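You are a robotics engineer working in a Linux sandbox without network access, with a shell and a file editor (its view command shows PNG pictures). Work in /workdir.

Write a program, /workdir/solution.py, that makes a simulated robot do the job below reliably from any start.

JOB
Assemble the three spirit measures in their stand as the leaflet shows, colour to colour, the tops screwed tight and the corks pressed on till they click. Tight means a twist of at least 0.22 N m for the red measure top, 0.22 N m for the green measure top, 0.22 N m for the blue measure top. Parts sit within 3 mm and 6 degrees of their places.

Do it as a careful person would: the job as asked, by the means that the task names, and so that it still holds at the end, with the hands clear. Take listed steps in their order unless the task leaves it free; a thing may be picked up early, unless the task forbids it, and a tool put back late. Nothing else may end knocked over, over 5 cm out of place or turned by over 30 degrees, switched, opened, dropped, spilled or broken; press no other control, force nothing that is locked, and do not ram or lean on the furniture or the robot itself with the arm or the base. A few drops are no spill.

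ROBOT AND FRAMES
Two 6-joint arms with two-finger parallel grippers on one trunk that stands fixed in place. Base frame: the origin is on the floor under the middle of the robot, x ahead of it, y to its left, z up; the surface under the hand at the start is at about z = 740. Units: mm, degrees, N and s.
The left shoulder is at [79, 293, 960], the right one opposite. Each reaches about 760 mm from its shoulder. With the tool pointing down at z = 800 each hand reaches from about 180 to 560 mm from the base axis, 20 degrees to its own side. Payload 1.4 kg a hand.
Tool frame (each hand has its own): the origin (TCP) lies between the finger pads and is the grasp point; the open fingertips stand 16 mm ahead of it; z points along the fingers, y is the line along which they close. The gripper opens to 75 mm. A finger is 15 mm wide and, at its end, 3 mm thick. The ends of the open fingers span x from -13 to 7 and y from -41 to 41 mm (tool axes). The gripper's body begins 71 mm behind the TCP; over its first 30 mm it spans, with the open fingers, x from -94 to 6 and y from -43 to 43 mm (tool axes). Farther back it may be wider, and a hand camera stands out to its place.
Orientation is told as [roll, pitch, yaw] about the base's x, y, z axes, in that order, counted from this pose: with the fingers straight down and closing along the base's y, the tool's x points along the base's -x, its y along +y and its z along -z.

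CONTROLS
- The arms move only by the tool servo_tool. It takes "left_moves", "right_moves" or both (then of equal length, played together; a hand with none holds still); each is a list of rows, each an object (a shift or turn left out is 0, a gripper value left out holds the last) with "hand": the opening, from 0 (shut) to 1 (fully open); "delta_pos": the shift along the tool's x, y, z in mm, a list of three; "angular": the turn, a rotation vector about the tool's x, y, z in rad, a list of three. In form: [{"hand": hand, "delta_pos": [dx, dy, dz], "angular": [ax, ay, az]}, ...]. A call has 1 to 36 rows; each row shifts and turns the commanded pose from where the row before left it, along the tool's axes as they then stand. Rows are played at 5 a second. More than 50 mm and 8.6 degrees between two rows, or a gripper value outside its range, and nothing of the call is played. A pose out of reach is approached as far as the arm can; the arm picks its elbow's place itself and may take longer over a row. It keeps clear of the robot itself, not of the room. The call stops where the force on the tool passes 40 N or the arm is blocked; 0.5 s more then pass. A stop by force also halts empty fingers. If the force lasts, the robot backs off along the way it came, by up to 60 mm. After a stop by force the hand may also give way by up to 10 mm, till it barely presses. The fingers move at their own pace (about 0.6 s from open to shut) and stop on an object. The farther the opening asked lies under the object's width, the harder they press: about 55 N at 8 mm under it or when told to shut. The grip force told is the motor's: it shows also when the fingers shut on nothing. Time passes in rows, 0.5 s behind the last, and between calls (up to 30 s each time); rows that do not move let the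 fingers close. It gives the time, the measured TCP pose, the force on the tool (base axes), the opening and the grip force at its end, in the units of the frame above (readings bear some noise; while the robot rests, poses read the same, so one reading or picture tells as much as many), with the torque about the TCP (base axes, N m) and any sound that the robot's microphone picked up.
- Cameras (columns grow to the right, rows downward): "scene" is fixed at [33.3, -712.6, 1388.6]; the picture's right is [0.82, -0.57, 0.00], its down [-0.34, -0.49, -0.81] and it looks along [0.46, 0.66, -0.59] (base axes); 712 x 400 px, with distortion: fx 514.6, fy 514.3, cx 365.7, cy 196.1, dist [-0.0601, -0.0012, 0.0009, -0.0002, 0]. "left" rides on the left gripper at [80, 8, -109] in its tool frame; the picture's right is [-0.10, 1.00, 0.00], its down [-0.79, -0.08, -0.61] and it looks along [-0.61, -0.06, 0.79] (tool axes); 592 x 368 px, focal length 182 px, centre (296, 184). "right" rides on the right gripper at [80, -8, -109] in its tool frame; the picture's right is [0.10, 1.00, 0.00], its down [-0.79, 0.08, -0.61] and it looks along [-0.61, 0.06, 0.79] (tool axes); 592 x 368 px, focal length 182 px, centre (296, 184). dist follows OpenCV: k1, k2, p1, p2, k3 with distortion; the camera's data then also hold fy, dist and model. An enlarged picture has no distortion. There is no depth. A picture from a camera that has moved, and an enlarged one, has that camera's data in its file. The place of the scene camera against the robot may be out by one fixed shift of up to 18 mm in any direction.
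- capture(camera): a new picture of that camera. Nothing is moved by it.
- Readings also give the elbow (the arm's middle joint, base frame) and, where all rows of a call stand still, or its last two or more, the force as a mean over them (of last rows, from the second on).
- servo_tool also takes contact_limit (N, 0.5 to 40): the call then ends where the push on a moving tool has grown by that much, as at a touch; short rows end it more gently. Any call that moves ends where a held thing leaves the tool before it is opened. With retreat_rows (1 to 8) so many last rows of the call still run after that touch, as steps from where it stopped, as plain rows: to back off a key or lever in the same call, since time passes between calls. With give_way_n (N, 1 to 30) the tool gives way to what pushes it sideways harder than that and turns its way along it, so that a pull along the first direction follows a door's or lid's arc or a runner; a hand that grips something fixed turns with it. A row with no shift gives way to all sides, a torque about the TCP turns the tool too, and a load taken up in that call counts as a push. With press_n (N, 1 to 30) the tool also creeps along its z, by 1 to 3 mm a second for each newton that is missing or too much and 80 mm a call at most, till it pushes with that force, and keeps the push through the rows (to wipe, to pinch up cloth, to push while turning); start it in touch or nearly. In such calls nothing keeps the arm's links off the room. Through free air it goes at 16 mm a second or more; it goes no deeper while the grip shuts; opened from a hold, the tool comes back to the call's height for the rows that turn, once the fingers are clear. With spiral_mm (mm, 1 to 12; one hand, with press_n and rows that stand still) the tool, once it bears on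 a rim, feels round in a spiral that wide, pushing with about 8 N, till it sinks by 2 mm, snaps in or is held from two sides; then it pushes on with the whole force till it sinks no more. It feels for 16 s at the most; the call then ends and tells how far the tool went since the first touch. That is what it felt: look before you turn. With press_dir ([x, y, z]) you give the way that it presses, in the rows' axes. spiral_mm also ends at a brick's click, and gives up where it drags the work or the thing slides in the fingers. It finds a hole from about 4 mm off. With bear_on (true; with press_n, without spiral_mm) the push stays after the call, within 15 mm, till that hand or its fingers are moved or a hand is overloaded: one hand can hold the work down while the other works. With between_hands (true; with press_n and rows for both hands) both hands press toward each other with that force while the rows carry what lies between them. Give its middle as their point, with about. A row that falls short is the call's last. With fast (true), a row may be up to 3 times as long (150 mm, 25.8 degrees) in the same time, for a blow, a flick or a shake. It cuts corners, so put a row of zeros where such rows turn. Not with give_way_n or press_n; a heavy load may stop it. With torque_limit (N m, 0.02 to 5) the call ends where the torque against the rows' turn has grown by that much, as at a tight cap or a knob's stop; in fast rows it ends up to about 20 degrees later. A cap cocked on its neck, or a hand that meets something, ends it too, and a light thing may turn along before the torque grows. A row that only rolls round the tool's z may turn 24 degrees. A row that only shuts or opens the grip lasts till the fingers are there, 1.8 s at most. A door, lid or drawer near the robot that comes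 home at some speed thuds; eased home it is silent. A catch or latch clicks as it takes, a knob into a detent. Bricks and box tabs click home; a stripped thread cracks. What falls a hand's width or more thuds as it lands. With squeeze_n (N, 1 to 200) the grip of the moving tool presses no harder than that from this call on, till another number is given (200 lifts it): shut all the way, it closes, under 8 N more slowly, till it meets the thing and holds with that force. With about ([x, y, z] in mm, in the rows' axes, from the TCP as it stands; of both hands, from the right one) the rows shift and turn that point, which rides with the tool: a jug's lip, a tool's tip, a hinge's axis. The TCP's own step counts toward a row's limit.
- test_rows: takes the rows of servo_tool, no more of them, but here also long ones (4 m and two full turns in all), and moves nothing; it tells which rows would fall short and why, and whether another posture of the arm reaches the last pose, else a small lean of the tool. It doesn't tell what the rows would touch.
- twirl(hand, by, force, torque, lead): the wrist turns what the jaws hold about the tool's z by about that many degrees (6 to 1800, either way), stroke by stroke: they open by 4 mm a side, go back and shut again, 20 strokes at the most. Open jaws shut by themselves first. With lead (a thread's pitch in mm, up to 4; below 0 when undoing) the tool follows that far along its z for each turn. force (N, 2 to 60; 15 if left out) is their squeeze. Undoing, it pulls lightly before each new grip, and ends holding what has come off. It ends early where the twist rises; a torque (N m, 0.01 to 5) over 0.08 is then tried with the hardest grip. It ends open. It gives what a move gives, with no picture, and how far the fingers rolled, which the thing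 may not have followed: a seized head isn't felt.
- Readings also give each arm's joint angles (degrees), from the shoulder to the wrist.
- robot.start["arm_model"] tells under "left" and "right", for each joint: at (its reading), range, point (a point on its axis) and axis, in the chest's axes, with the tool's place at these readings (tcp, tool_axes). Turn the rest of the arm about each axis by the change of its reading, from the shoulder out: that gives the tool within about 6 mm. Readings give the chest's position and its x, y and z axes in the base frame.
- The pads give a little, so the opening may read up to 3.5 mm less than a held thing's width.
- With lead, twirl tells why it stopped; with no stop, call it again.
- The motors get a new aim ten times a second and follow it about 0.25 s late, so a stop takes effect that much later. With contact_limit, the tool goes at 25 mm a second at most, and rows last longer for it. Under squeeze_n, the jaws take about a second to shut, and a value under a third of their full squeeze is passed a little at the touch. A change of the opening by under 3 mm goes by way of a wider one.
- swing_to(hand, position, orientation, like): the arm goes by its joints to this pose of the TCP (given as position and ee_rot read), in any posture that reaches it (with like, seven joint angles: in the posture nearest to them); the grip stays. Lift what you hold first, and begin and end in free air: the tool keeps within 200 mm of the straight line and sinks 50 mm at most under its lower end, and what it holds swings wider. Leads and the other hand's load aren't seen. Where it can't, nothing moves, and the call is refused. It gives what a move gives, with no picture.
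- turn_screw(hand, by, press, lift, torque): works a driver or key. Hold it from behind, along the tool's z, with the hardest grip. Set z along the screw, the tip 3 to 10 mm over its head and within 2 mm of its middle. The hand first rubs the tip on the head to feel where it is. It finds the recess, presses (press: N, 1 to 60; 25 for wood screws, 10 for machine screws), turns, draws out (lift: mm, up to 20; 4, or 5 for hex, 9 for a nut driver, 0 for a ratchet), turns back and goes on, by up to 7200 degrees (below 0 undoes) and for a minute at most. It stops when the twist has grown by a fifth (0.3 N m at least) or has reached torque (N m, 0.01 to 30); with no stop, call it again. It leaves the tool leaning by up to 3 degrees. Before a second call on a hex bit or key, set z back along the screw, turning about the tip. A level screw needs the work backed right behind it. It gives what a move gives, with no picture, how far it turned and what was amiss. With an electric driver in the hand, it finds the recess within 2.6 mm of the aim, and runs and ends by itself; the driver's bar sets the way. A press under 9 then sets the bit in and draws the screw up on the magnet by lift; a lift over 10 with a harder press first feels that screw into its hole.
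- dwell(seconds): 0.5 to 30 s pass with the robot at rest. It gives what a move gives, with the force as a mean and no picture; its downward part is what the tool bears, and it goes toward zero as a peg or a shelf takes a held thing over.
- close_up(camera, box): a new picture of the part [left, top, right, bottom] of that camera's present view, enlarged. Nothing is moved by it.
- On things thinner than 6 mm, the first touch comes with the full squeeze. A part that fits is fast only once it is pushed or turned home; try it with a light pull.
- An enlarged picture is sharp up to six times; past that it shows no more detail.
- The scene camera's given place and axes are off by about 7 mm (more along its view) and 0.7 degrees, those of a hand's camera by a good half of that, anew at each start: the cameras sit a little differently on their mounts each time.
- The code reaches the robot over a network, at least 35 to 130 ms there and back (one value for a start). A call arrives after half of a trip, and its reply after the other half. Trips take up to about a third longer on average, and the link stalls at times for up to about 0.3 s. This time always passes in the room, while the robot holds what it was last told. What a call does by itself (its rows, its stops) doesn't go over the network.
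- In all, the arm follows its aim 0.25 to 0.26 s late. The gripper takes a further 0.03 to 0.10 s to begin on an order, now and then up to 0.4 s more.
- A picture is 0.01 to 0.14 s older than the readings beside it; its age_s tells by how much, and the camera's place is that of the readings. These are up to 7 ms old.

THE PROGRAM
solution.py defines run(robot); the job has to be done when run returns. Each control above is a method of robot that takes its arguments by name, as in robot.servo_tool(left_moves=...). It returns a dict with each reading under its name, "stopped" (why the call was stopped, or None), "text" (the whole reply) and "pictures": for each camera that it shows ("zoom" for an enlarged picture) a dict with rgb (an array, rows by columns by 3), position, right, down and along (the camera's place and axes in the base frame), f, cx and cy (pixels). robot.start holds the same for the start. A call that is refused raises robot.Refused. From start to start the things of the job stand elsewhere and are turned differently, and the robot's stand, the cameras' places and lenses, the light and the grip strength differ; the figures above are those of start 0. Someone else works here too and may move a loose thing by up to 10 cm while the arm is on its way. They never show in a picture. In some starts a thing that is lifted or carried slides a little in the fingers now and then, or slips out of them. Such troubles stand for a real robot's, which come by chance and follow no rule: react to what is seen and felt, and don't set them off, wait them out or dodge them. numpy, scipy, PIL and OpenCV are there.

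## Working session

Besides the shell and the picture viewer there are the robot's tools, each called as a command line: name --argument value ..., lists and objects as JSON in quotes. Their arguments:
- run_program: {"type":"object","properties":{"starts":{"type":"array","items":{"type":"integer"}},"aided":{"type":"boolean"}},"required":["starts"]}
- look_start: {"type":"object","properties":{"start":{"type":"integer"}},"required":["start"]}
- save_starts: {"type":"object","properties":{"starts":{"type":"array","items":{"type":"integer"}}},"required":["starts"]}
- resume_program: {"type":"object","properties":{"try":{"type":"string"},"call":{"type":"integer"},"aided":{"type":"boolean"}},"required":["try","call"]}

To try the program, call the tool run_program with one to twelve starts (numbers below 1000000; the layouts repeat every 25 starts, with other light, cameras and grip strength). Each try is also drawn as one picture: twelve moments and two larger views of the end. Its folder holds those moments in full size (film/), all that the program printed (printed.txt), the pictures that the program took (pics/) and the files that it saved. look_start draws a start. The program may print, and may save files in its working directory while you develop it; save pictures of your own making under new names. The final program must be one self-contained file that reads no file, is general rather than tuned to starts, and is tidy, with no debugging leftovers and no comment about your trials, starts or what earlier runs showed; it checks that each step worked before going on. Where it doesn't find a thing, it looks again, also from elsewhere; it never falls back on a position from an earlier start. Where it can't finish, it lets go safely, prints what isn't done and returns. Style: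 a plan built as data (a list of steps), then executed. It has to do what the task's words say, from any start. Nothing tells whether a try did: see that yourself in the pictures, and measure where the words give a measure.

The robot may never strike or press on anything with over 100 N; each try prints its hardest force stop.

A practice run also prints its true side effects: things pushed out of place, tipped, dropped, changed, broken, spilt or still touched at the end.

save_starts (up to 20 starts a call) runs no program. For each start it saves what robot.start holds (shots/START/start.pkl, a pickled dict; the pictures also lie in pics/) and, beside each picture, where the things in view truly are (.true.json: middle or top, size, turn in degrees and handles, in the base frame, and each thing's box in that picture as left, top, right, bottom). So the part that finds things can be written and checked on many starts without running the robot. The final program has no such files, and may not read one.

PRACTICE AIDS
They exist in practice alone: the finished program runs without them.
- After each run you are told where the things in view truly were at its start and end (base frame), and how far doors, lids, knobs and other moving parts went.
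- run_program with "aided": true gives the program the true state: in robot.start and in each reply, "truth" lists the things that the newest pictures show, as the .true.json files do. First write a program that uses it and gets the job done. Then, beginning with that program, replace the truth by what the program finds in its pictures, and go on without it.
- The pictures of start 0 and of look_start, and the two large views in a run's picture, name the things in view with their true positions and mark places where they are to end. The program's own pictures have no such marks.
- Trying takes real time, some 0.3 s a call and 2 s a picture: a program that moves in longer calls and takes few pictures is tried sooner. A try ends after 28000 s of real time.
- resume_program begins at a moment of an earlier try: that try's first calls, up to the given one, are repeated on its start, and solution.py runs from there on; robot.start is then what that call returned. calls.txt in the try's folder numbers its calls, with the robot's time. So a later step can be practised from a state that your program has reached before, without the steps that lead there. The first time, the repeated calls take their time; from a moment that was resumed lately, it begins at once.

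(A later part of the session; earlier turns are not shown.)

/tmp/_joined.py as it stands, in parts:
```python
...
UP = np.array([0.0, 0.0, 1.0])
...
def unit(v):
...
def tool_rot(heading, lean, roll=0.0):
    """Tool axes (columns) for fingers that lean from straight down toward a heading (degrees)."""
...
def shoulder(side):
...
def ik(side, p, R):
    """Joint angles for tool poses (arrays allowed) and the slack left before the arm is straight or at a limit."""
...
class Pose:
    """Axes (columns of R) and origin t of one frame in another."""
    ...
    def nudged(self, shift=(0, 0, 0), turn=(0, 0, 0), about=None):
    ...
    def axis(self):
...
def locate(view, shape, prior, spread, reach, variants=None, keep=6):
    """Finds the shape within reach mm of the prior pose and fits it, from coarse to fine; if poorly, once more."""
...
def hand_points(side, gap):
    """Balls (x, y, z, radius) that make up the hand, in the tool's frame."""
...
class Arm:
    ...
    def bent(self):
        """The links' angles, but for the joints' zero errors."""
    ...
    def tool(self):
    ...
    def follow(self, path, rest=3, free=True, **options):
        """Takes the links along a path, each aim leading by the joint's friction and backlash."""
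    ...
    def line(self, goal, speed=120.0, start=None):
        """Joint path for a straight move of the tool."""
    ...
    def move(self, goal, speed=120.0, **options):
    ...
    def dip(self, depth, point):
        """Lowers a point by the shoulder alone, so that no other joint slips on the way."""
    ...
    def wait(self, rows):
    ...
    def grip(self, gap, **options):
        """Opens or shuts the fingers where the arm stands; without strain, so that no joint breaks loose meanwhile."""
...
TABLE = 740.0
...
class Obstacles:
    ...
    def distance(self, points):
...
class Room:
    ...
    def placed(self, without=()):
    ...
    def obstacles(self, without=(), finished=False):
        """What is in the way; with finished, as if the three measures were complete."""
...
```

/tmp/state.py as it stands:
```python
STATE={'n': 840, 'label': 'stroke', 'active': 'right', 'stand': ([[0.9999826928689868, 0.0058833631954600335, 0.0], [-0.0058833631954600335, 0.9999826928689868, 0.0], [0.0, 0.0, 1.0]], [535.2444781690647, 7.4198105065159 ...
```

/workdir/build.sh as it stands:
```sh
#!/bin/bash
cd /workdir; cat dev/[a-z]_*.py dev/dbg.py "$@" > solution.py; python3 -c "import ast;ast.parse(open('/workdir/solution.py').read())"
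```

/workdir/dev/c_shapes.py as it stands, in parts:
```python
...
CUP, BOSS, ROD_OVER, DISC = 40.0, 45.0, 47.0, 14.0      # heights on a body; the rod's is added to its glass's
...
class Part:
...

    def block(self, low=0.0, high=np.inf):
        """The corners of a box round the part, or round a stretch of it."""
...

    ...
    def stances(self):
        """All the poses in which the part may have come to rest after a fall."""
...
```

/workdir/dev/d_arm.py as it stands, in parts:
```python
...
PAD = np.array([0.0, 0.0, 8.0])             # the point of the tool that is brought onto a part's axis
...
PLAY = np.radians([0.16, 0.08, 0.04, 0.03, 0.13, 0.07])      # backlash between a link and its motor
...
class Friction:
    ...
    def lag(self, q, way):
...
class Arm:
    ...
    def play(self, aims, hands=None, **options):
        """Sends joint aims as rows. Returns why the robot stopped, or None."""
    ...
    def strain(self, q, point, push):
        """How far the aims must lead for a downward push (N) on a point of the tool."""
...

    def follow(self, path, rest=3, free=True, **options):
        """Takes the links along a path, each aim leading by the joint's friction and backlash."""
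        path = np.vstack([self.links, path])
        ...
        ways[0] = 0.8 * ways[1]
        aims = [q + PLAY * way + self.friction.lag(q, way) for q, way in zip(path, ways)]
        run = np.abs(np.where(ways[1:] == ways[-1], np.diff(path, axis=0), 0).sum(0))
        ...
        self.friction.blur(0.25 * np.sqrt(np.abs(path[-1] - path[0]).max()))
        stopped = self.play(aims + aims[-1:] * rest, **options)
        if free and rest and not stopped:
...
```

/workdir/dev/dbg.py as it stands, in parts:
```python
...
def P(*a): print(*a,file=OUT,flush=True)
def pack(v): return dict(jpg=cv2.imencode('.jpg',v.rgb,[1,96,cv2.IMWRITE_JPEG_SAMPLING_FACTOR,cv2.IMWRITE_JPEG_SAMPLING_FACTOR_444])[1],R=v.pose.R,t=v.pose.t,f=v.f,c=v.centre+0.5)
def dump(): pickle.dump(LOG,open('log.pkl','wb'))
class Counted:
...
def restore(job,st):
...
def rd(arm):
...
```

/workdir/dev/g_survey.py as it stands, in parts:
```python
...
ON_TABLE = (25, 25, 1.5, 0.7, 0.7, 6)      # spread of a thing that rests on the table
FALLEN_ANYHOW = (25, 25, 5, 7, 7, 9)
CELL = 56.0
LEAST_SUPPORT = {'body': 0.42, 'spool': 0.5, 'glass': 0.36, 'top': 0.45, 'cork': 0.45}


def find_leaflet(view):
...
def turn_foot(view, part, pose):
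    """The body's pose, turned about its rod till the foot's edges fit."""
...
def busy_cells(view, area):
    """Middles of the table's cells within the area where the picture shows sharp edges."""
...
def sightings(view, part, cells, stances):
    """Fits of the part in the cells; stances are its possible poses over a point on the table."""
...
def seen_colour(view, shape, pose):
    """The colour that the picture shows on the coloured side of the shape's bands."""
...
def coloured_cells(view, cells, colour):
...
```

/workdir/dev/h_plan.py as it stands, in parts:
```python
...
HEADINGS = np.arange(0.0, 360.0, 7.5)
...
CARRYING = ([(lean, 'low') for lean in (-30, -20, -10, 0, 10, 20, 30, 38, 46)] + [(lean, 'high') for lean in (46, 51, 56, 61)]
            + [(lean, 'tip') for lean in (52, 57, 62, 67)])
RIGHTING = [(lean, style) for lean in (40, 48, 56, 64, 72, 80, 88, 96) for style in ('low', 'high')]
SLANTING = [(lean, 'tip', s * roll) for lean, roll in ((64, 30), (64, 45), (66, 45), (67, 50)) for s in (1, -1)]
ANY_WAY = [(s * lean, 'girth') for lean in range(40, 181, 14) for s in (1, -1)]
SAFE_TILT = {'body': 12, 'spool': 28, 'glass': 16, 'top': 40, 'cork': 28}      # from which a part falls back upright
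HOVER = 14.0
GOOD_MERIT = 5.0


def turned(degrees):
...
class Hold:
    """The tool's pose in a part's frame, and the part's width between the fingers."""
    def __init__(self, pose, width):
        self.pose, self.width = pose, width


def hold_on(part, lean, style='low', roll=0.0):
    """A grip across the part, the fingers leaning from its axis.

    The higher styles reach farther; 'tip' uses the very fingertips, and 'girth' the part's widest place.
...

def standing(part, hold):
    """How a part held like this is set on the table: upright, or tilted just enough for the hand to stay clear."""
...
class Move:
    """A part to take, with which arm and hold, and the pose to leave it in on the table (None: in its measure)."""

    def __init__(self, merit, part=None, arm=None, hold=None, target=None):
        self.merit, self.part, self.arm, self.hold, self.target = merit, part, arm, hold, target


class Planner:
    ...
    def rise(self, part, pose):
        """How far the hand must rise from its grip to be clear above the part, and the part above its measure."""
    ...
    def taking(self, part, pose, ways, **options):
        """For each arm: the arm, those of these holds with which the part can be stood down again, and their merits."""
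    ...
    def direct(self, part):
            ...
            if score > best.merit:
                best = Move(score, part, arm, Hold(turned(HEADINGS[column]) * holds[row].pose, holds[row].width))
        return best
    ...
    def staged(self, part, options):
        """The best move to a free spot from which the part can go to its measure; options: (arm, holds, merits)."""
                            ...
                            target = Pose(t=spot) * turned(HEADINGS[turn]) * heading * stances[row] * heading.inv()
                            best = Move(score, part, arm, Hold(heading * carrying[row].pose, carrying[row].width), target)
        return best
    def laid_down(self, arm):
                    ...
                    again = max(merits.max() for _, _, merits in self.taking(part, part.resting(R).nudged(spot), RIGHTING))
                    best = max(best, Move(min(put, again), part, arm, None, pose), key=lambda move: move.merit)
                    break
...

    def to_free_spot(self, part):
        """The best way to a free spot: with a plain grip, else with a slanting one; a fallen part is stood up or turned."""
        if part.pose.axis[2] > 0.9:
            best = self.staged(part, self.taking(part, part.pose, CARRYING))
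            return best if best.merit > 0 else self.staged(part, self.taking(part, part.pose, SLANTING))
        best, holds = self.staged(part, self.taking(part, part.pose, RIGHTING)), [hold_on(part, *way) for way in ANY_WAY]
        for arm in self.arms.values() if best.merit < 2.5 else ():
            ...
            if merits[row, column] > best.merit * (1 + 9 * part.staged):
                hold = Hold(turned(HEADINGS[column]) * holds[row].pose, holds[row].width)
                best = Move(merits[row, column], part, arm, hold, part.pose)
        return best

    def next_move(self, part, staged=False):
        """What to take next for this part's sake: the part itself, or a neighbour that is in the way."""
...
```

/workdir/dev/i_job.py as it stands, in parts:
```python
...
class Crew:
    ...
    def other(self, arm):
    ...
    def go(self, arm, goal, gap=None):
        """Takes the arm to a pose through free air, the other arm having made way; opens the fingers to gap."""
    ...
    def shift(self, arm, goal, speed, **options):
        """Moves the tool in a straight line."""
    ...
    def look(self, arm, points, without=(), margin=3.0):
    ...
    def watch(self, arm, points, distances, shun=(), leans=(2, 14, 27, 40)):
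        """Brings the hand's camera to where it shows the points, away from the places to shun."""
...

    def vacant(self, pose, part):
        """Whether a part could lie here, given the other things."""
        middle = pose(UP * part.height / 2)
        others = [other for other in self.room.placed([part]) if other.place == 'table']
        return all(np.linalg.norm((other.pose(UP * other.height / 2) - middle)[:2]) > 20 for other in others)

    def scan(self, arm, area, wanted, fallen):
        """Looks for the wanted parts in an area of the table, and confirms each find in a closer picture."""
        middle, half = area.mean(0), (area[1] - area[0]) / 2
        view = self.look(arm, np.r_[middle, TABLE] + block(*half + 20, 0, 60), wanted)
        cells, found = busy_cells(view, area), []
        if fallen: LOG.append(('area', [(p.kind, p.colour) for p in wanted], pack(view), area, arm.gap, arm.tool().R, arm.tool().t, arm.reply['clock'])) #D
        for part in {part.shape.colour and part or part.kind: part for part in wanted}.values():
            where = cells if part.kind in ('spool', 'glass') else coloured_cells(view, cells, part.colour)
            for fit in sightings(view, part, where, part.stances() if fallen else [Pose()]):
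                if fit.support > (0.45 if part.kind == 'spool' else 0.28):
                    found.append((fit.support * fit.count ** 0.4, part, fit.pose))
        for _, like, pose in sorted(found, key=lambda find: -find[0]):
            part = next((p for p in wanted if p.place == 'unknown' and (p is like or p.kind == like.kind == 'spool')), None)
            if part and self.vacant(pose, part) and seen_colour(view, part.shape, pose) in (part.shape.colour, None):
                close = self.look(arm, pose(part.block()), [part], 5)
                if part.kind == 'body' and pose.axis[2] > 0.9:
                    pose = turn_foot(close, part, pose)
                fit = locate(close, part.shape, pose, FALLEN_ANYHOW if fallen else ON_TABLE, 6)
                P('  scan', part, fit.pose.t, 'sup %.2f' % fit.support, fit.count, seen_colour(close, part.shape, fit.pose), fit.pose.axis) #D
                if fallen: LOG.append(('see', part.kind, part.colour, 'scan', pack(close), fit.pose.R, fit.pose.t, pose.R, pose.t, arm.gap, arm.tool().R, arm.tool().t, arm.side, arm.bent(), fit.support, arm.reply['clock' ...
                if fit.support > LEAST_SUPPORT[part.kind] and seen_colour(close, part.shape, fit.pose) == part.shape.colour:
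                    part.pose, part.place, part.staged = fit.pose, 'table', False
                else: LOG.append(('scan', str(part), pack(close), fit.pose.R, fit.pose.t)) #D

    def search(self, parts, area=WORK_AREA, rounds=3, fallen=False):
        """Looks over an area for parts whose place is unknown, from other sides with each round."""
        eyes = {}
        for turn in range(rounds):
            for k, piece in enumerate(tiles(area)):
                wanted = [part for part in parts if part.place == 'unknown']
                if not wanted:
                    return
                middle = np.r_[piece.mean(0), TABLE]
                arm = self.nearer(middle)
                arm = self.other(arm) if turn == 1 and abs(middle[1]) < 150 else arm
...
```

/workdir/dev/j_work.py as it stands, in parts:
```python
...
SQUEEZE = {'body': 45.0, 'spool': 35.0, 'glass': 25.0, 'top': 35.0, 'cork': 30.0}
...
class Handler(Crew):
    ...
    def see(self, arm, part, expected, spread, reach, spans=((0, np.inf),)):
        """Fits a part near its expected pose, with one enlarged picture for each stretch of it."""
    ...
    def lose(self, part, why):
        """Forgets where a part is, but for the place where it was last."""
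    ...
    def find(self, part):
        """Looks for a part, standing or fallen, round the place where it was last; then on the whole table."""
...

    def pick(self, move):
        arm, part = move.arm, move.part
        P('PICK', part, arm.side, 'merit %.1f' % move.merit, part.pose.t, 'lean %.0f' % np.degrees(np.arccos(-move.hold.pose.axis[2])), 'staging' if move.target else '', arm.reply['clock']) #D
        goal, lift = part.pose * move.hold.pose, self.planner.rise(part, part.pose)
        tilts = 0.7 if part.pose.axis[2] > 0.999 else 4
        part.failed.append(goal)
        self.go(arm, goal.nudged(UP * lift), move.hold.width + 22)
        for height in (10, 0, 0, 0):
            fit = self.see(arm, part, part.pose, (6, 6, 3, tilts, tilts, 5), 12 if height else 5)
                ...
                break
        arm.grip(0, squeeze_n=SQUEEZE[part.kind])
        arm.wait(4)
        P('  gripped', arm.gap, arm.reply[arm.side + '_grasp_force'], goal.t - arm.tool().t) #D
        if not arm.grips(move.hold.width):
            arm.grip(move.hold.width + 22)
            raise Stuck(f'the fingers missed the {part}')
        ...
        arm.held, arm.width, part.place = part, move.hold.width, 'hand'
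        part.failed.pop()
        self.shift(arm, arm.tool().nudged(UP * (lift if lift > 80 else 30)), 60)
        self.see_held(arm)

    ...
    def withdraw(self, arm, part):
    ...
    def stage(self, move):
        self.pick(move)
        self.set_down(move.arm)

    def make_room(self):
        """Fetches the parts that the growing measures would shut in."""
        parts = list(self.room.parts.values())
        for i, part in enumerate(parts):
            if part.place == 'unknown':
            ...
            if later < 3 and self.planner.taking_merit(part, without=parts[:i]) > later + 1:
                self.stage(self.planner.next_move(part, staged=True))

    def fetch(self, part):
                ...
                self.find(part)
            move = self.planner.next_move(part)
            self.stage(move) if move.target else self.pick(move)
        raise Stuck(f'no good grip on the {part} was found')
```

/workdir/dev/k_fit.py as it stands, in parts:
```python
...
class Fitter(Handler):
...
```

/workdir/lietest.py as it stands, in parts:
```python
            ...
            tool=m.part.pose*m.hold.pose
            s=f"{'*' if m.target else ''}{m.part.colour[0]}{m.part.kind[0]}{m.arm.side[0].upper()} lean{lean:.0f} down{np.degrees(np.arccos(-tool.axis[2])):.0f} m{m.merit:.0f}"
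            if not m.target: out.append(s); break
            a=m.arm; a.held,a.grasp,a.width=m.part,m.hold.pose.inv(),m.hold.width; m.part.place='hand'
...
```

```bash
cd /workdir; mkdir -p old/v4; cp dev/*.py old/v4/; python3 - <<'EOF'
import re
def sub(f,a,b):
    s=open('dev/'+f).read(); assert s.count(a)==1,(f,a,s.count(a)); open('dev/'+f,'w').write(s.replace(a,b))
# ---- planner: dragging
sub('h_plan.py',"SLANTING = [(lean, 'tip', s * roll) for lean, roll in ((64, 30), (64, 45), (66, 45), (67, 50)) for s in (1, -1)]",
"SLANTING = [(lean, 'tip', s * roll) for lean, roll in ((58, 15), (60, 24), (64, 24)) for s in (1, -1)]\nDRAGGING = [(lean, s * roll) for lean, roll in ((56, 30), (60, 45), (64, 60), (68, 70)) for s in (1, -1)]")
sub('h_plan.py',"HOVER = 14.0\n","HOVER = 14.0\nDRAG = 60.0\n")
sub('h_plan.py','''def standing(part, hold):''','''def touch_on_disc(lean, roll):
    """The shut fingertips just over the near side of a top's disc."""
    R = tool_rot(0, lean, roll)
    corner = min(block(6.5, 2.8, 16, 16) @ R.T, key=lambda point: point[2])
    return Hold(Pose(R, [-16, 0, DISC + 3] - corner), 0.0)


def standing(part, hold):''')
sub('h_plan.py','''    """A part to take, with which arm and hold, and the pose to leave it in on the table (None: in its measure)."""

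    def __init__(self, merit, part=None, arm=None, hold=None, target=None):
        self.merit, self.part, self.arm, self.hold, self.target = merit, part, arm, hold, target
''','''    """What to do with a part ('pick', 'stage' or 'drag'), with which arm and hold, and where on the table it is to end."""

    def __init__(self, merit, action=None, part=None, arm=None, hold=None, target=None):
        self.merit, self.action, self.part, self.arm, self.hold, self.target = merit, action, part, arm, hold, target
''')
sub('h_plan.py',"best = Move(score, part, arm, Hold(turned(HEADINGS[column]) * holds[row].pose, holds[row].width))","best = Move(score, 'pick', part, arm, holds[row].from_heading(column))")
sub('h_plan.py',"best = Move(score, part, arm, Hold(heading * carrying[row].pose, carrying[row].width), target)","best = Move(score, 'stage', part, arm, carrying[row].from_heading(column), target)")
sub('h_plan.py',"Move(min(put, again), part, arm, None, pose)","Move(min(put, again), 'stage', part, arm, None, pose)")
sub('h_plan.py','''                hold = Hold(turned(HEADINGS[column]) * holds[row].pose, holds[row].width)
                best = Move(merits[row, column], part, arm, hold, part.pose)
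''','''                best = Move(merits[row, column], 'stage', part, arm, holds[row].from_heading(column))
''')
sub('h_plan.py','''        self.pose, self.width = pose, width

''','''        self.pose, self.width = pose, width

    def from_heading(self, index):
        return Hold(turned(HEADINGS[index]) * self.pose, self.width)

''')
sub('h_plan.py','''    def to_free_spot(self, part):
        """The best way to a free spot: with a plain grip, else with a slanting one; a fallen part is stood up or turned."""
        if part.pose.axis[2] > 0.9:
            best = self.staged(part, self.taking(part, part.pose, CARRYING))
            return best if best.merit > 0 else self.staged(part, self.taking(part, part.pose, SLANTING))
''','''    def dragged(self, top):
        """The best move that slides a top nearer, with the fingertips on its disc."""
        holds, best = [touch_on_disc(*way) for way in DRAGGING], Move(-1)
        for arm in self.arms.values():
            target = top.pose.nudged(DRAG * unit((shoulder(arm.side) - top.pose.t) * [1, 1, 0]))
            merits = np.minimum(self.merits(arm, top, top.pose, holds), self.merits(arm, top, target, holds))
            row, column = np.unravel_index(np.argmax(merits), merits.shape)
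            free = self.room.obstacles([top]).distance(np.linspace(top.pose.t, target.t, 5) + 2 * UP).min() > top.radius + 4
            if free and merits[row, column] > best.merit:
                best = Move(merits[row, column], 'drag', top, arm, holds[row].from_heading(column), target)
        return best

    def to_free_spot(self, part):
        """The best way to a free spot. A far part is dragged or taken slantwise; a fallen one is stood up or turned."""
        if part.pose.axis[2] > 0.9:
            best = self.staged(part, self.taking(part, part.pose, CARRYING))
            if best.merit > 0:
                return best
            return self.dragged(part) if part.kind == 'top' else self.staged(part, self.taking(part, part.pose, SLANTING))
''')
# ---- handler
sub('j_work.py','''    def pick(self, move):
        arm, part = move.arm, move.part
        P('PICK', part, arm.side, 'merit %.1f' % move.merit, part.pose.t, 'lean %.0f' % np.degrees(np.arccos(-move.hold.pose.axis[2])), 'staging' if move.target else '', arm.reply['clock']) #D
        goal, lift = part.pose * move.hold.pose, self.planner.rise(part, part.pose)
        tilts = 0.7 if part.pose.axis[2] > 0.999 else 4
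        part.failed.append(goal)
        self.go(arm, goal.nudged(UP * lift), move.hold.width + 22)
''','''    def reach_for(self, move, gap):
        """Brings the fingers to their hold on a part, looking at it on the way down."""
        arm, part = move.arm, move.part
        P('PICK', part, arm.side, 'merit %.1f' % move.merit, part.pose.t, 'lean %.0f' % np.degrees(np.arccos(-move.hold.pose.axis[2])), move.action, arm.reply['clock']) #D
        goal = part.pose * move.hold.pose
        tilts = 0.7 if part.pose.axis[2] > 0.999 else 4
        part.failed.append(goal)
        self.go(arm, goal.nudged(UP * self.planner.rise(part, part.pose)), gap)
''')
sub('j_work.py','''                break
        arm.grip(0, squeeze_n=SQUEEZE[part.kind])
        arm.wait(4)
        P('  gripped', arm.gap, arm.reply[arm.side + '_grasp_force'], goal.t - arm.tool().t) #D
''','''                break
        arm.goal = goal #D

    def drag(self, move):
        """Slides a part over the table, with the shut fingertips pressing lightly on it."""
        arm, part = move.arm, move.part
        way, press = move.target.t - part.pose.t, 14.0
        self.reach_for(move, 1.0)
        start = arm.tool().nudged(-UP * press)
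        arm.dip(press, start.t)
        P('  pressed', start.t - arm.tool().t, rd(arm)) #D
        arm.follow(arm.line(start.nudged(way), 25, start), free=False)
        P('  dragged', start.t + way - arm.tool().t, rd(arm)) #D
        part.pose = part.pose.nudged(way)
        self.withdraw(arm, part)
        fit = self.see(arm, part, part.pose, ON_TABLE, 15)
        if fit.support < LEAST_SUPPORT[part.kind]:
            self.lose(part, 'has not followed the fingers')
        part.pose = fit.pose

    def pick(self, move):
        arm, part = move.arm, move.part
        self.reach_for(move, move.hold.width + 22)
        arm.grip(0, squeeze_n=SQUEEZE[part.kind])
        arm.wait(4)
        P('  gripped', arm.gap, arm.reply[arm.side + '_grasp_force'], arm.goal.t - arm.tool().t) #D
''')
sub('j_work.py','''        part.failed.pop()
        self.shift(arm, arm.tool().nudged(UP * (lift if lift > 80 else 30)), 60)''','''        part.failed.pop()
        lift = self.planner.rise(part, part.pose)
        self.shift(arm, arm.tool().nudged(UP * (lift if lift > 80 else 30)), 60)''')
sub('j_work.py','''        self.set_down(move.arm)

''','''        self.set_down(move.arm)

    def make(self, move):
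        getattr(self, move.action)(move)

''')
sub('j_work.py',"self.stage(self.planner.next_move(part, staged=True))","self.make(self.planner.next_move(part, staged=True))")
sub('j_work.py','''            move = self.planner.next_move(part)
            self.stage(move) if move.target else self.pick(move)
''','''            self.make(self.planner.next_move(part))
''')
# ---- finding
sub('g_survey.py',"LEAST_SUPPORT = {'body': 0.42, 'spool': 0.5, 'glass': 0.36, 'top': 0.45, 'cork': 0.45}\n",
"LEAST_SUPPORT = {'body': 0.42, 'spool': 0.5, 'glass': 0.36, 'top': 0.45, 'cork': 0.45}\nBEYOND_DOUBT = 0.16      # with so much more support, one picture is enough\n")
s=open('dev/i_job.py').read()
a=s.index("    def vacant(self"); b=s.index("    def search(self")
s=s[:a]+'''    def vacant(self, pose, part):
        """Whether a part could lie here, given the other things."""
        middle = pose(UP * part.height / 2)
        others = [other for other in self.room.placed([part]) if other.place == 'table']
        return all(np.linalg.norm((other.pose(UP * other.height / 2) - middle)[:2]) > 20 for other in others)

    def look_closer(self, arm, part, pose, fallen):
        """Fits a part in an enlarged picture. Gives the fit and how much support it has to spare; below 0 it is none."""
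        close = self.look(arm, pose(part.block()), [part], 5)
        if part.kind == 'body' and pose.axis[2] > 0.9:
            pose = turn_foot(close, part, pose)
        fit = locate(close, part.shape, pose, FALLEN_ANYHOW if fallen else ON_TABLE, 6)
        P('  scan', part, fit.pose.t, 'sup %.2f' % fit.support, fit.count, seen_colour(close, part.shape, fit.pose), fit.pose.axis) #D
        if fallen: LOG.append(('see', part.kind, part.colour, 'scan', pack(close), fit.pose.R, fit.pose.t, pose.R, pose.t, arm.gap, arm.tool().R, arm.tool().t, arm.side, arm.bent(), fit.support, arm.reply['clock'])) #D
        genuine = fit.count > 50 and seen_colour(close, part.shape, fit.pose) == part.shape.colour
        return fit, fit.support - LEAST_SUPPORT[part.kind] if genuine else -1

    def scan(self, arm, area, wanted, fallen):
        """Looks for the wanted parts in an area of the table; a doubtful find is looked at again from another side."""
        middle, half = area.mean(0), (area[1] - area[0]) / 2
        view = self.look(arm, np.r_[middle, TABLE] + block(*half + 20, 0, 60), wanted)
        cells, found, doubtful = busy_cells(view, area), [], []
        if fallen: LOG.append(('area', [(p.kind, p.colour) for p in wanted], pack(view), area, arm.gap, arm.tool().R, arm.tool().t, arm.reply['clock'])) #D

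        def missing(like, pose):
            alike = (part for part in wanted if part is like or part.kind == like.kind == 'spool')
            return next((part for part in alike if part.place == 'unknown' and self.vacant(pose, part)), None)

        for part in {part.shape.colour and part or part.kind: part for part in wanted}.values():
            where = cells if part.kind in ('spool', 'glass') else coloured_cells(view, cells, part.colour)
            for fit in sightings(view, part, where, part.stances() if fallen else [Pose()]):
                if fit.support > (0.45 if part.kind == 'spool' else 0.28):
                    found.append((fit.support * fit.count ** 0.4, part, fit.pose))
        for _, like, pose in sorted(found, key=lambda find: -find[0]):
            part = missing(like, pose)
            if part and seen_colour(view, part.shape, pose) in (part.shape.colour, None):
                fit, spare = self.look_closer(arm, part, pose, fallen)
                if spare > BEYOND_DOUBT:
                    part.found_at(fit.pose)
                elif spare > 0:
                    doubtful.append((spare, like, fit.pose))
        for _, like, pose in sorted(doubtful, key=lambda find: -find[0])[:4]:
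            part = missing(like, pose)
            if part:
                self.watch(arm, pose(part.block()), (220, 270), [view.pose.t])
                fit, spare = self.look_closer(arm, part, pose, fallen)
                P('   again %.2f' % spare, fit.pose.t - pose.t) #D
                if spare > BEYOND_DOUBT / 2 and np.linalg.norm(fit.pose.t - pose.t) < 9:
                    part.found_at(fit.pose)

'''+s[b:]
open('dev/i_job.py','w').write(s)
sub('c_shapes.py','''    def block(self, low=0.0''','''    def found_at(self, pose):
        self.pose, self.place, self.staged = pose, 'table', False

    def block(self, low=0.0''')
s=open('plantest.py').read().replace("'*' if m.target else ''","dict(pick='',stage='*',drag='~')[m.action]"); open('plantest.py','w').write(s)
s=open('lietest.py').read().replace("'*' if m.target else ''","dict(pick='',stage='*',drag='~')[m.action]").replace("if not m.target:","if m.action=='pick':"); open('lietest.py','w').write(s)
EOF
./build.sh; python3 lint.py; python3 plantest.py 6,12; grep -n "CHECKPOINT" runs/020_start6/out.txt | tail -22
```

```text
undefined STATE run
undefined STATE run
6 y-36 rbL46:9 gbL40:13 bbR22:15 rsL28:14 gsL40:13 *bsL10:14 bsR22:14 rgL28:15 ggR34:14 bgR34:15 rtR40:13 [l35 82] gtR34:13 [r40 82] ~btR64:10 *btR52:11 btR28:13 [r30 82] rcR40:13 gcR34:14 bcR28:15 13s
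12 y20 rbL22:15 gbL34:14 bbL46:12 rsL22:14 gsR34:14 bsR28:14 rgL40:14 ggL34:14 bgL46:13 rtR46:10 [l30 82] gtL34:13 [l40 82] btR34:13 [r35 82] rcL28:15 *gcR52:5 gcL34:14 bcR28:14 9s
177:CHECKPOINT 288 fit ('spool', 'green') trims 50
207:CHECKPOINT 336 fit ('spool', 'blue') trims 65
234:CHECKPOINT 374 fit ('glass', 'red') trims 70
269:CHECKPOINT 423 fit ('glass', 'green') trims 83
304:CHECKPOINT 469 fit ('glass', 'blue') trims 93
339:CHECKPOINT 512 fit ('top', 'red') trims 100
343:CHECKPOINT 519 fit ('top', 'red') trims 100
356:CHECKPOINT 559 fit ('top', 'red') trims 100
361:CHECKPOINT 568 fit ('top', 'red') trims 100
368:CHECKPOINT 579 fit ('top', 'red') trims 100
379:CHECKPOINT 600 fit ('top', 'red') trims 100
385:CHECKPOINT 610 fit ('top', 'green') trims 100
417:CHECKPOINT 651 screw ('green',) trims 110
523:CHECKPOINT 817 fit ('top', 'blue') trims 132
535:CHECKPOINT 833 fit ('top', 'blue') trims 132
537:CHECKPOINT 836 fit ('top', 'blue') trims 132
539:CHECKPOINT 839 fit ('top', 'blue') trims 132
541:CHECKPOINT 842 fit ('top', 'blue') trims 132
543:CHECKPOINT 845 fit ('top', 'blue') trims 132
545:CHECKPOINT 848 fit ('cork', 'green') trims 132
578:CHECKPOINT 887 inspect ('green',) trims 140
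585:CHECKPOINT 893 clear () trims 140
```

```bash
cd /workdir; cat > hb.sh <<'EOF'
#!/bin/bash
# hb.sh run call script.py : build with a saved state and a test script (defines script(job))
cd /workdir; echo "STATE=$(cat runs/$1/state_$2.txt)" > /tmp/state.py; cat $3 >> /tmp/state.py
cat >> /tmp/state.py <<'PY'

def run(robot):
    robot = Counted(robot)
    job = Fitter(robot); restore(job, STATE)
    try: script(job)
    finally: dump(); P('END', job.active.reply['clock'], robot.n)
PY
./build.sh /tmp/state.py
EOF
chmod +x hb.sh; cat > /tmp/s1.py <<'EOF'
def script(job):
    print(attempt(job,'fit',('top','blue'))); dump()
    p=job.room.parts['top','red']; p.pose,p.place=Pose(t=[718.6,180.9,742]),'table'
    print(attempt(job,'fit',('top','red')))
EOF
./hb.sh 020_start6 817 /tmp/s1.py
```

```text
(no output)
```

resume_program --try "020_start6" --call 817

```text
start 6: the program ran to its end; ended at 1753 s after 232 calls; force stops 0; side effects: none; picture: runs/021_start6/film.png
truly, at the start (base frame, mm): red measure body middle [703.0, 183.0, 781.0], turned 121.0 degrees; valve spool middle [311.0, -116.0, 750.0], turned -18.0 degrees; short sight glass middle [558.0, 249.0, 758.0], turned 56.0 degrees; green measure body middle [481.0, 400.0, 788.0], turned -131.0 degrees; valve spool middle [340.0, -8.0, 750.0], turned -35.0 degrees; medium sight glass middle [434.0, 42.0, 764.0], turned -86.0 degrees; blue measure body middle [303.0, 132.0, 797.0], turned 157.0 degrees; valve spool middle [410.0, 265.0, 750.0], turned -17.0 degrees; tall sight glass middle [409.0, 168.0, 774.0], turned -41.0 degrees; red measure top middle [456.0, -466.0, 757.0], turned 67.0 degrees; red collared cork middle [358.0, -420.0, 754.0], turned -35.0 degrees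; green measure top middle [431.0, -167.0, 757.0], turned -131.0 degrees; green collared cork middle [548.0, -285.0, 754.0], turned -16.0 degrees; blue measure top middle [787.0, -454.0, 757.0], turned 109.0 degrees; blue collared cork middle [349.0, -62.0, 754.0], turned 81.0 degrees
truly, at the end (base frame, mm): red measure body middle [550.0, 55.0, 789.0], turned 90.0 degrees; valve spool middle [549.0, -134.0, 803.0], turned -39.0 degrees; short sight glass middle [550.0, 55.0, 806.0], turned 35.0 degrees; green measure body middle [550.0, -40.0, 796.0], turned -91.0 degrees; valve spool middle [550.0, 55.0, 803.0], turned -5.0 degrees; medium sight glass middle [550.0, -40.0, 812.0], turned -129.0 degrees; blue measure body middle [549.0, -134.0, 805.0], turned 90.0 degrees; valve spool middle [550.0, -40.0, 803.0], turned -47.0 degrees; tall sight glass middle [550.0, -135.0, 822.0], turned -78.0 degrees; red measure top middle [550.0, 55.0, 845.0], turned 76.0 degrees; red collared cork middle [358.0, -420.0, 754.0], turned -35.0 degrees; green measure top middle [550.0, -40.0, 854.0], turned -146.0 degrees; green collared cork middle [548.0, -285.0, 754.0], turned -16.0 degrees; blue measure top middle [767.0, -450.0, 757.0], turned 106.0 degrees; blue collared cork middle [349.0, -62.0, 754.0], turned 81.0 degrees; leaflet middle [794.0, -120.0, 873.0], turned -99.0 degrees
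the blue top has not followed the fingers
None
```

```bash
cd /workdir; head -90 runs/021_start6/out.txt | cut -c1-220
```

```text
CHECKPOINT 817 fit ('top', 'blue') trims 0
PICK blue top right merit 9.2 [ 795.29 -447.69  735.82] lean 64 drag 1326.4
   see blue top sup 0.86 244 [ 0.95 -0.79 -2.17] [-0.19  0.2   0.05]
  off [  4.1    0.99 -43.01]
   see blue top sup 0.76 269 [ 0.25 -0.92 -0.51] [-0.06 -0.03  0.04]
  off [ 0.32 -5.2  -9.14]
   see blue top sup 0.74 236 [-0.1  -0.36  0.11] [-0.07  0.04  0.02]
  off [-0.57 -5.57  2.94]
   see blue top sup 0.74 235 [0.05 0.17 0.45] [-0.02 -0.09  0.05]
  off [-0.18 -3.42  2.62]
  pressed [ 0.95 -0.17 -9.04] lag [ 0.26  2.57 -1.08  0.73  0.01 -0.08] F [-5.4, 1.0, 3.1] T [-0.02, 0.07, 0.0] gap 0.0 gf 37.1  
  dragged [-1.18 -2.29  1.82] lag [ 0.53 -2.16  0.3  -0.69  0.71 -0.14] F [4.8, -1.1, -3.0] T [0.01, 0.05, -0.01] gap 0.0 gf 37.8  
   see blue top sup 0.14 225 [11.91 -0.97 -0.02] [ 0.09  0.07 -0.1 ]
TROUBLE the blue top has not followed the fingers 1357.0
CHECKPOINT 836 fit ('top', 'blue') trims 3
  scan blue top [ 791.25 -447.71  733.74] sup 0.85 136 blue [0.01 0.01 1.  ]
PICK blue top right merit 9.6 [ 791.25 -447.71  733.74] lean 64 drag 1368.6
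   see blue top sup 0.85 239 [ 0.98 -0.91 -0.32] [-0.06  0.25 -0.08]
  off [  2.17  -3.52 -44.42]
   see blue top sup 0.82 244 [ 0.24 -0.03 -0.29] [-0.08  0.03  0.04]
  off [ 1.61 -2.04 -7.16]
   see blue top sup 0.85 193 [ 0.27 -0.28  0.11] [ 0.01 -0.01 -0.  ]
  off [ 2.33 -1.84  2.94]
   see blue top sup 0.84 214 [-0.67  0.15 -0.91] [-0.01  0.04 -0.01]
  off [-0.12  0.09 -1.25]
  pressed [ 0.57 -0.15 -8.88] lag [ 0.16  2.64 -1.    1.08  0.05  0.03] F [-5.8, 1.5, 4.5] T [0.02, 0.07, 0.02] gap 0.0 gf 39.9  
  dragged [-0.55 -0.6   3.51] lag [-0.22 -2.33  0.57 -0.93 -0.47 -0.77] F [5.2, -0.7, -2.9] T [0.03, 0.06, 0.0] gap 0.0 gf 38.8  
   see blue top sup 0.12 257 [-16.74   8.35  -0.44] [ 0.1   0.29 -0.36]
TROUBLE the blue top has not followed the fingers 1396.0
CHECKPOINT 856 fit ('top', 'blue') trims 6
  scan blue top [ 788.81 -448.21  733.1 ] sup 0.86 136 blue [0.01 0.01 1.  ]
PICK blue top right merit 6.5 [ 788.81 -448.21  733.1 ] lean 68 drag 1407.7
   see blue top sup 0.87 226 [ 2.27 -0.63  0.39] [-0.04 -0.07  0.05]
  off [  3.03  -1.42 -41.74]
   see blue top sup 0.81 243 [ 0.42  0.53 -0.45] [ 0.04 -0.02 -0.01]
  off [ 1.06 -0.44 -9.22]
   see blue top sup 0.79 206 [0.15 0.76 0.15] [ 0.1  -0.07 -0.02]
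  off [1.01 0.72 2.72]
  pressed [ 0.37 -0.12 -9.19] lag [ 0.16  2.47 -0.94  1.57  0.2  -0.1 ] F [-4.0, 2.1, 3.5] T [-0.03, 0.03, -0.03] gap 0.0 gf 39.4  
  dragged [0.   0.7  3.51] lag [-0.25 -2.48  0.75 -0.87 -0.64 -0.65] F [4.9, 0.2, -3.2] T [0.0, 0.05, -0.02] gap 0.0 gf 39.9  
   see blue top sup 0.13 221 [13.16 -7.56 -1.49] [ 0.33 -0.21 -0.11]
TROUBLE the blue top has not followed the fingers 1436.5
CHECKPOINT 876 fit ('top', 'blue') trims 9
  scan blue top [ 783.77 -447.51  733.35] sup 0.82 121 blue [0.01 0.01 1.  ]
PICK blue top right merit 5.3 [ 783.77 -447.51  733.35] lean 60 drag 1448.5
   see blue top sup 0.83 244 [1.66 0.19 0.28] [ 0.08  0.01 -0.04]
  off [  4.    -3.77 -37.91]
   see blue top sup 0.79 264 [ 0.26  0.09 -0.23] [ 0.02 -0.01 -0.01]
  off [ 3.18 -0.23 -5.97]
   see blue top sup 0.81 254 [ 0.08 -0.6  -0.37] [-0.01 -0.01  0.01]
  off [ 1.39 -0.69  2.69]
  pressed [  0.28  -0.06 -10.8 ] lag [ 0.24  3.07 -1.16  1.2   0.33 -0.05] F [-2.3, -0.1, 2.8] T [0.01, 0.06, 0.0] gap 0.0 gf 39.2  
  dragged [ 0.64 -1.41  2.94] lag [ 0.61 -2.11  0.54 -1.06  0.32  0.08] F [5.2, -0.6, -3.3] T [0.01, 0.07, -0.02] gap 0.0 gf 39.4  
   see blue top sup 0.13 240 [ 7.12 -7.47 -3.  ] [-0.14  0.33 -0.11]
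TROUBLE the blue top has not followed the fingers 1476.6
CHECKPOINT 896 fit ('top', 'blue') trims 12
  scan blue top [ 784.06 -445.83  733.22] sup 0.85 136 blue [0.01 0.01 1.  ]
PICK blue top right merit 5.3 [ 784.06 -445.83  733.22] lean 64 drag 1487.9
   see blue top sup 0.83 244 [ 0.7  -1.5   0.22] [-0.16  0.19 -0.  ]
  off [  1.91  -5.18 -38.06]
   see blue top sup 0.80 253 [ 0.13  0.28 -0.24] [ 0.02  0.03 -0.03]
  off [ 0.79 -1.44 -5.9 ]
   see blue top sup 0.84 195 [ 0.14  0.24 -0.09] [-0.01 -0.04  0.03]
  off [ 0.54 -0.95  2.92]
   see blue top sup 0.85 216 [-0.54  0.21 -0.59] [-0.01  0.08 -0.04]
  off [-1.75  1.3  -2.04]
  pressed [ -0.68   0.21 -10.01] lag [ 0.26  2.53 -0.52  1.38  0.34  0.04] F [-6.3, 2.0, 4.9] T [-0.02, 0.03, 0.0] gap 0.0 gf 39.7  
  dragged [-1.27 -0.66  2.56] lag [-0.15 -2.39  0.9  -0.69 -0.14 -0.94] F [4.5, -1.3, -2.8] T [0.03, 0.02, -0.05] gap 0.0 gf 38.8  
   see blue top sup 0.19 171 [ 59.2  -17.9    0.17] [ 0.32  0.67 -0.93]
TROUBLE the blue top has not followed the fingers 1517.9
CHECKPOINT 918 fit ('top', 'blue') trims 17
  scan blue top [ 778.74 -445.53  733.06] sup 0.83 142 blue [0.01 0.01 1.  ]
PICK blue top right merit 4.6 [ 778.74 -445.53  733.06] lean 64 drag 1529.2
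   see blue top sup 0.86 227 [ 2.17 -0.95  0.39] [ 0.11 -0.14 -0.01]
  off [  2.52  -2.   -39.78]
   see blue top sup 0.79 242 [ 0.31 -0.12 -0.12] [-0.07  0.01  0.03]
  off [ 0.86 -1.45 -7.23]
   see blue top sup 0.76 218 [-0.02  0.13 -0.  ] [ 0.06  0.01 -0.03]
  off [ 0.87 -1.09  2.89]
  pressed [  0.01  -0.   -10.18] lag [ 0.22  2.68 -1.21  1.73  0.08  0.13] F [-3.5, 0.8, 3.7] T [0.04, 0.02, -0.02] gap 0.0 gf 39.3  
  dragged [ 0.32 -0.09  3.19] lag [-0.14 -2.38  0.41 -0.37 -0.43 -0.42] F [4.4, -1.2, -3.1] T [0.05, 0.05, -0.04] gap 0.0 gf 39.3  
   see blue top sup 0.13 227 [ 9.4  -9.91  1.4 ] [ 0.2   0.55 -0.38]
TROUBLE the blue top has not followed the fingers 1558.0
CHECKPOINT 938 fit ('top', 'red') trims 20
PICK red top left merit 6.4 [718.6 180.9 742. ] lean 46 pick 1326.4
   see red top sup 0.07 276 [-0.87 -1.6   7.  ] [ 0.05 -0.1   0.  ]
TROUBLE the red top is not seen where it was 1579.8
CHECKPOINT 945 fit ('top', 'red') trims 20
  scan red top [796.05  71.1  761.39] sup 0.99 27 None [0.05 1.   0.05]
  scan red top [809.18  70.49 761.46] sup 0.99 27 None [0.05 1.   0.05]
```

```bash
cd /workdir; sed -n 90,135p runs/021_start6/out.txt | cut -c1-200 | grep -v "^   see\|align"; python3 - <<'EOF'
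def sub(f,a,b):
    s=open('dev/'+f).read(); assert s.count(a)==1,(f,a,s.count(a)); open('dev/'+f,'w').write(s.replace(a,b))
sub('d_arm.py','''    def follow(self, path, rest=3, free=True, **options):
        """Takes the links along a path, each aim leading by the joint's friction and backlash."""''','''    def follow(self, path, rest=3, free=True, push=0.0):
        """Takes the links along a path, each aim leading by the joint's friction and backlash, and by a downward push."""''')
sub('d_arm.py',"aims = [q + PLAY * way + self.friction.lag(q, way) for q, way in zip(path, ways)]","aims = [q + PLAY * way + self.friction.lag(q, way) + self.strain(q, PAD, push) for q, way in zip(path, ways)]")
sub('d_arm.py',"stopped = self.play(aims + aims[-1:] * rest, **options)","stopped = self.play(aims + aims[-1:] * rest)")
sub('j_work.py','''        way, press = move.target.t - part.pose.t, 14.0
        self.reach_for(move, 1.0)
        start = arm.tool().nudged(-UP * press)
        arm.dip(press, start.t)
        P('  pressed', start.t - arm.tool().t, rd(arm)) #D
        arm.follow(arm.line(start.nudged(way), 25, start), free=False)
''','''        way = move.target.t - part.pose.t
        self.reach_for(move, 1.0)
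        start = arm.tool() #D
        arm.dip(12, arm.tool().t)
        arm.follow([arm.links], free=False, push=4)
        P('  pressed', start.t - arm.tool().t, rd(arm)) #D
        arm.follow(arm.line(arm.tool().nudged(way), 25), free=False, push=4)
''')
EOF
cat > /tmp/s1.py <<'EOF'
def script(job):
    print(attempt(job,'fit',('top','blue'),2)); dump()
EOF
./hb.sh 020_start6 817 /tmp/s1.py
```

```text
  scan red top [809.18  70.49 761.46] sup 0.99 27 None [0.05 1.   0.05]
  scan red top [820.35  69.97 761.51] sup 0.99 27 None [0.05 1.   0.05]
  scan red top [587.82  11.11 765.88] sup 0.47 120 red [-0.78 -0.01 -0.62]
  scan red top [585.88  60.34 765.02] sup 0.38 95 red [ 0.99 -0.13  0.07]
  scan red top [565.49  50.39 761.92] sup 0.75 45 red [-0.02  1.    0.03]
  scan red top [595.74   8.59 765.48] sup 0.16 123 blue [-0.8  -0.03 -0.6 ]
   again -1.00 [ 7.92 -2.53 -0.4 ]
  scan red top [491.38  62.35 767.94] sup 0.29 168 red [-0.83 -0.01 -0.56]
  scan red top [586.09  11.48 765.87] sup 0.47 108 red [-0.8  -0.01 -0.6 ]
  scan red top [594.99  57.87 747.64] sup 0.41 78 blue [-0.01  0.03  1.  ]
  scan red top [586.94   8.63 766.16] sup 0.47 173 blue [-0.76 -0.01 -0.64]
   again -1.00 [ 0.85 -2.86  0.29]
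  scan red top [802.18  79.87 766.1 ] sup 0.26 30 green [ 0.6   0.53 -0.6 ]
  scan red top [474.22  41.99 761.59] sup 0.15 37 None [ 0.82 -0.57 -0.02]
  scan red top [529.62 -15.96 761.91] sup 0.25 34 None [-0.81  0.59 -0.01]
  scan red top [ 463.35 -465.11  738.45] sup 0.81 163 red [0.01 0.01 1.  ]
PICK red top right merit 11.4 [ 463.35 -465.11  738.45] lean 46 pick 1696.6
  off [ -1.43  -3.92 -41.45]
  off [-0.11  0.16 -7.66]
  off [ 1.89 -0.87  2.13]
  gripped 40.6 33.1 [-0.59 -0.68  0.44]
FIT red top 1722.2
   rod sup 0.51 48 [0.01 0.26 0.  ] ray [ 0.93  0.06 -0.36]
  at [-0.03  0.13  3.6 ] tilt 0.1 F [-1.2, -2.4, 3.0]
  DIP top bias 0.0 over -3.4 IN
  at [-0.04  0.12  3.6 ] tilt 0.1 F [-1.2, -2.4, 3.0]
```

resume_program --try "020_start6" --call 817

```text
start 6: the program ran to its end; ended at 1407 s after 41 calls; force stops 0; side effects: none; picture: runs/022_start6/film.png
truly, at the start (base frame, mm): red measure body middle [703.0, 183.0, 781.0], turned 121.0 degrees; valve spool middle [311.0, -116.0, 750.0], turned -18.0 degrees; short sight glass middle [558.0, 249.0, 758.0], turned 56.0 degrees; green measure body middle [481.0, 400.0, 788.0], turned -131.0 degrees; valve spool middle [340.0, -8.0, 750.0], turned -35.0 degrees; medium sight glass middle [434.0, 42.0, 764.0], turned -86.0 degrees; blue measure body middle [303.0, 132.0, 797.0], turned 157.0 degrees; valve spool middle [410.0, 265.0, 750.0], turned -17.0 degrees; tall sight glass middle [409.0, 168.0, 774.0], turned -41.0 degrees; red measure top middle [456.0, -466.0, 757.0], turned 67.0 degrees; red collared cork middle [358.0, -420.0, 754.0], turned -35.0 degrees; green measure top middle [431.0, -167.0, 757.0], turned -131.0 degrees; green collared cork middle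 [548.0, -285.0, 754.0], turned -16.0 degrees; blue measure top middle [787.0, -454.0, 757.0], turned 109.0 degrees; blue collared cork middle [349.0, -62.0, 754.0], turned 81.0 degrees
truly, at the end (base frame, mm): red measure body middle [549.0, 56.0, 789.0], turned 90.0 degrees; valve spool middle [549.0, -134.0, 803.0], turned -39.0 degrees; short sight glass middle [550.0, 56.0, 806.0], turned 35.0 degrees; green measure body middle [550.0, -40.0, 796.0], turned -91.0 degrees; valve spool middle [550.0, 56.0, 803.0], turned -5.0 degrees; medium sight glass middle [550.0, -40.0, 812.0], turned -129.0 degrees; blue measure body middle [549.0, -134.0, 805.0], turned 90.0 degrees; valve spool middle [550.0, -40.0, 803.0], turned -47.0 degrees; tall sight glass middle [550.0, -135.0, 822.0], turned -78.0 degrees; red measure top middle [456.0, -466.0, 757.0], turned 67.0 degrees; red collared cork middle [358.0, -420.0, 754.0], turned -35.0 degrees; green measure top middle [550.0, -40.0, 854.0], turned -146.0 degrees; green collared cork middle [548.0, -285.0, 754.0], turned -16.0 degrees; blue measure top middle [777.0, -451.0, 757.0], turned 110.0 degrees; blue collared cork middle [349.0, -62.0, 754.0], turned 81.0 degrees; leaflet middle [794.0, -120.0, 873.0], turned -99.0 degrees
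the blue top has not followed the fingers
```

```bash
cd /workdir; head -50 runs/022_start6/out.txt | cut -c1-200
```

```text
CHECKPOINT 817 fit ('top', 'blue') trims 0
PICK blue top right merit 9.2 [ 795.29 -447.69  735.82] lean 64 drag 1326.4
   see blue top sup 0.85 248 [ 1.08 -1.34 -2.31] [-0.19  0.15  0.05]
  off [  3.84  -0.38 -43.09]
   see blue top sup 0.78 261 [ 0.15 -0.21 -0.26] [-0.08  0.02  0.03]
  off [ 0.23 -3.53 -8.71]
   see blue top sup 0.75 235 [-0.08 -0.53 -0.11] [ 0.03  0.01 -0.02]
  off [ 0.38 -5.31  2.93]
   see blue top sup 0.75 237 [0.39 0.12 0.81] [-0.07 -0.08  0.06]
  off [ 0.2  -3.77  2.05]
  pressed [ 1.27 -0.24  4.51] lag [ 0.11  2.05  0.05  5.11 -0.13  0.62] F [-3.9, 1.6, 3.7] T [0.01, -0.09, 0.03] gap 0.0 gf 37.4  
  dragged [ 5.26 -2.47 17.73] lag [ 0.37 -0.9   1.5   2.72  0.31  0.68] F [5.2, -1.7, -1.1] T [-0.01, 0.0, 0.02] gap 0.0 gf 37.4  
   see blue top sup 0.13 217 [13.8   6.17  1.13] [ 0.11  0.23 -0.19]
TROUBLE the blue top has not followed the fingers 1358.2
CHECKPOINT 837 fit ('top', 'blue') trims 3
  scan blue top [ 794.14 -448.06  732.63] sup 0.85 136 blue [0.01 0.01 1.  ]
PICK blue top right merit 7.7 [ 794.14 -448.06  732.63] lean 64 drag 1369.7
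   see blue top sup 0.85 237 [ 1.97 -1.53  0.65] [-0.13  0.08  0.05]
  off [  3.59  -0.12 -41.3 ]
   see blue top sup 0.85 238 [ 0.24  0.49 -0.11] [-0.02  0.01  0.01]
  off [  0.12  -1.59 -10.04]
   see blue top sup 0.86 191 [ 0.36 -0.38 -0.23] [-0.03 -0.04  0.04]
  off [ 1.25 -1.41  3.05]
  pressed [0.36 0.04 4.55] lag [-0.01  2.03  0.19  5.11  0.23 -0.92] F [-1.2, -0.3, 3.6] T [0.02, -0.08, 0.02] gap 0.0 gf 39.1  
  dragged [ 4.58 -0.24 16.24] lag [-0.38 -1.01  1.77  2.97 -0.51 -1.33] F [5.2, -0.4, -0.7] T [-0.03, -0.01, -0.05] gap 0.0 gf 39.5  
   see blue top sup 0.12 233 [ 3.42  6.47 -2.23] [-0.05  0.03  0.03]
TROUBLE the blue top has not followed the fingers 1399.5
END 1406.7 858
```

```bash
cd /workdir; cat > reach.py <<'EOF'
from plantest import *
b=hand_points('right',0); bb=b[b[:,3]>2]
for z in (749,762):
 for hd in range(-60,61,10):
  best=(0,)
  for lean in range(45,89,2):
    for roll in range(-110,111,10):
        R=tool_rot(hd,lean,roll); fw=unit(R[:,2]*[1,1,0]); side=np.cross(UP,fw)*(-np.sign(hd) if hd else 1)   # points away from the robot
        r=(21.4 if z<755 else 8)+6
        ds=np.arange(680,790,1.0); t=shoulder('right')*[1,1,0]+np.c_[ds,0*ds,z+0*ds]+r*side-R@[0,0,10]
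        ok=ik('right',t,np.tile(R,(len(ds),1,1)))[1]>5
        cl=((bb[:,:3]@R.T+t[0])[:,2]-bb[:,3]).min()-740
        if ok.any() and cl>6: best=max(best,(ds[ok].max(),lean,roll,round(cl,1)))
  print(z,hd,best)
EOF
python3 reach.py
```

```text
749 -60 (0,)
749 -50 (0,)
749 -40 (np.float64(705.0), 63, 80, np.float64(6.5))
749 -30 (np.float64(724.0), 63, 80, np.float64(6.5))
749 -20 (np.float64(736.0), 63, 80, np.float64(6.5))
749 -10 (np.float64(742.0), 63, 80, np.float64(6.5))
749 0 (np.float64(742.0), 63, 80, np.float64(6.5))
749 10 (np.float64(742.0), 63, -80, np.float64(6.5))
749 20 (np.float64(736.0), 63, -80, np.float64(6.5))
749 30 (np.float64(724.0), 63, -80, np.float64(6.5))
749 40 (np.float64(705.0), 63, -80, np.float64(6.5))
749 50 (0,)
749 60 (0,)
762 -60 (0,)
762 -50 (np.float64(701.0), 71, 80, np.float64(6.5))
762 -40 (np.float64(725.0), 71, 80, np.float64(6.5))
762 -30 (np.float64(742.0), 71, 80, np.float64(6.5))
762 -20 (np.float64(752.0), 71, 80, np.float64(6.5))
762 -10 (np.float64(756.0), 71, 80, np.float64(6.5))
762 0 (np.float64(752.0), 71, 80, np.float64(6.5))
762 10 (np.float64(756.0), 71, -80, np.float64(6.5))
762 20 (np.float64(752.0), 71, -80, np.float64(6.5))
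762 30 (np.float64(742.0), 71, -80, np.float64(6.5))
762 40 (np.float64(725.0), 71, -80, np.float64(6.5))
762 50 (np.float64(701.0), 71, -80, np.float64(6.5))
762 60 (0,)
```

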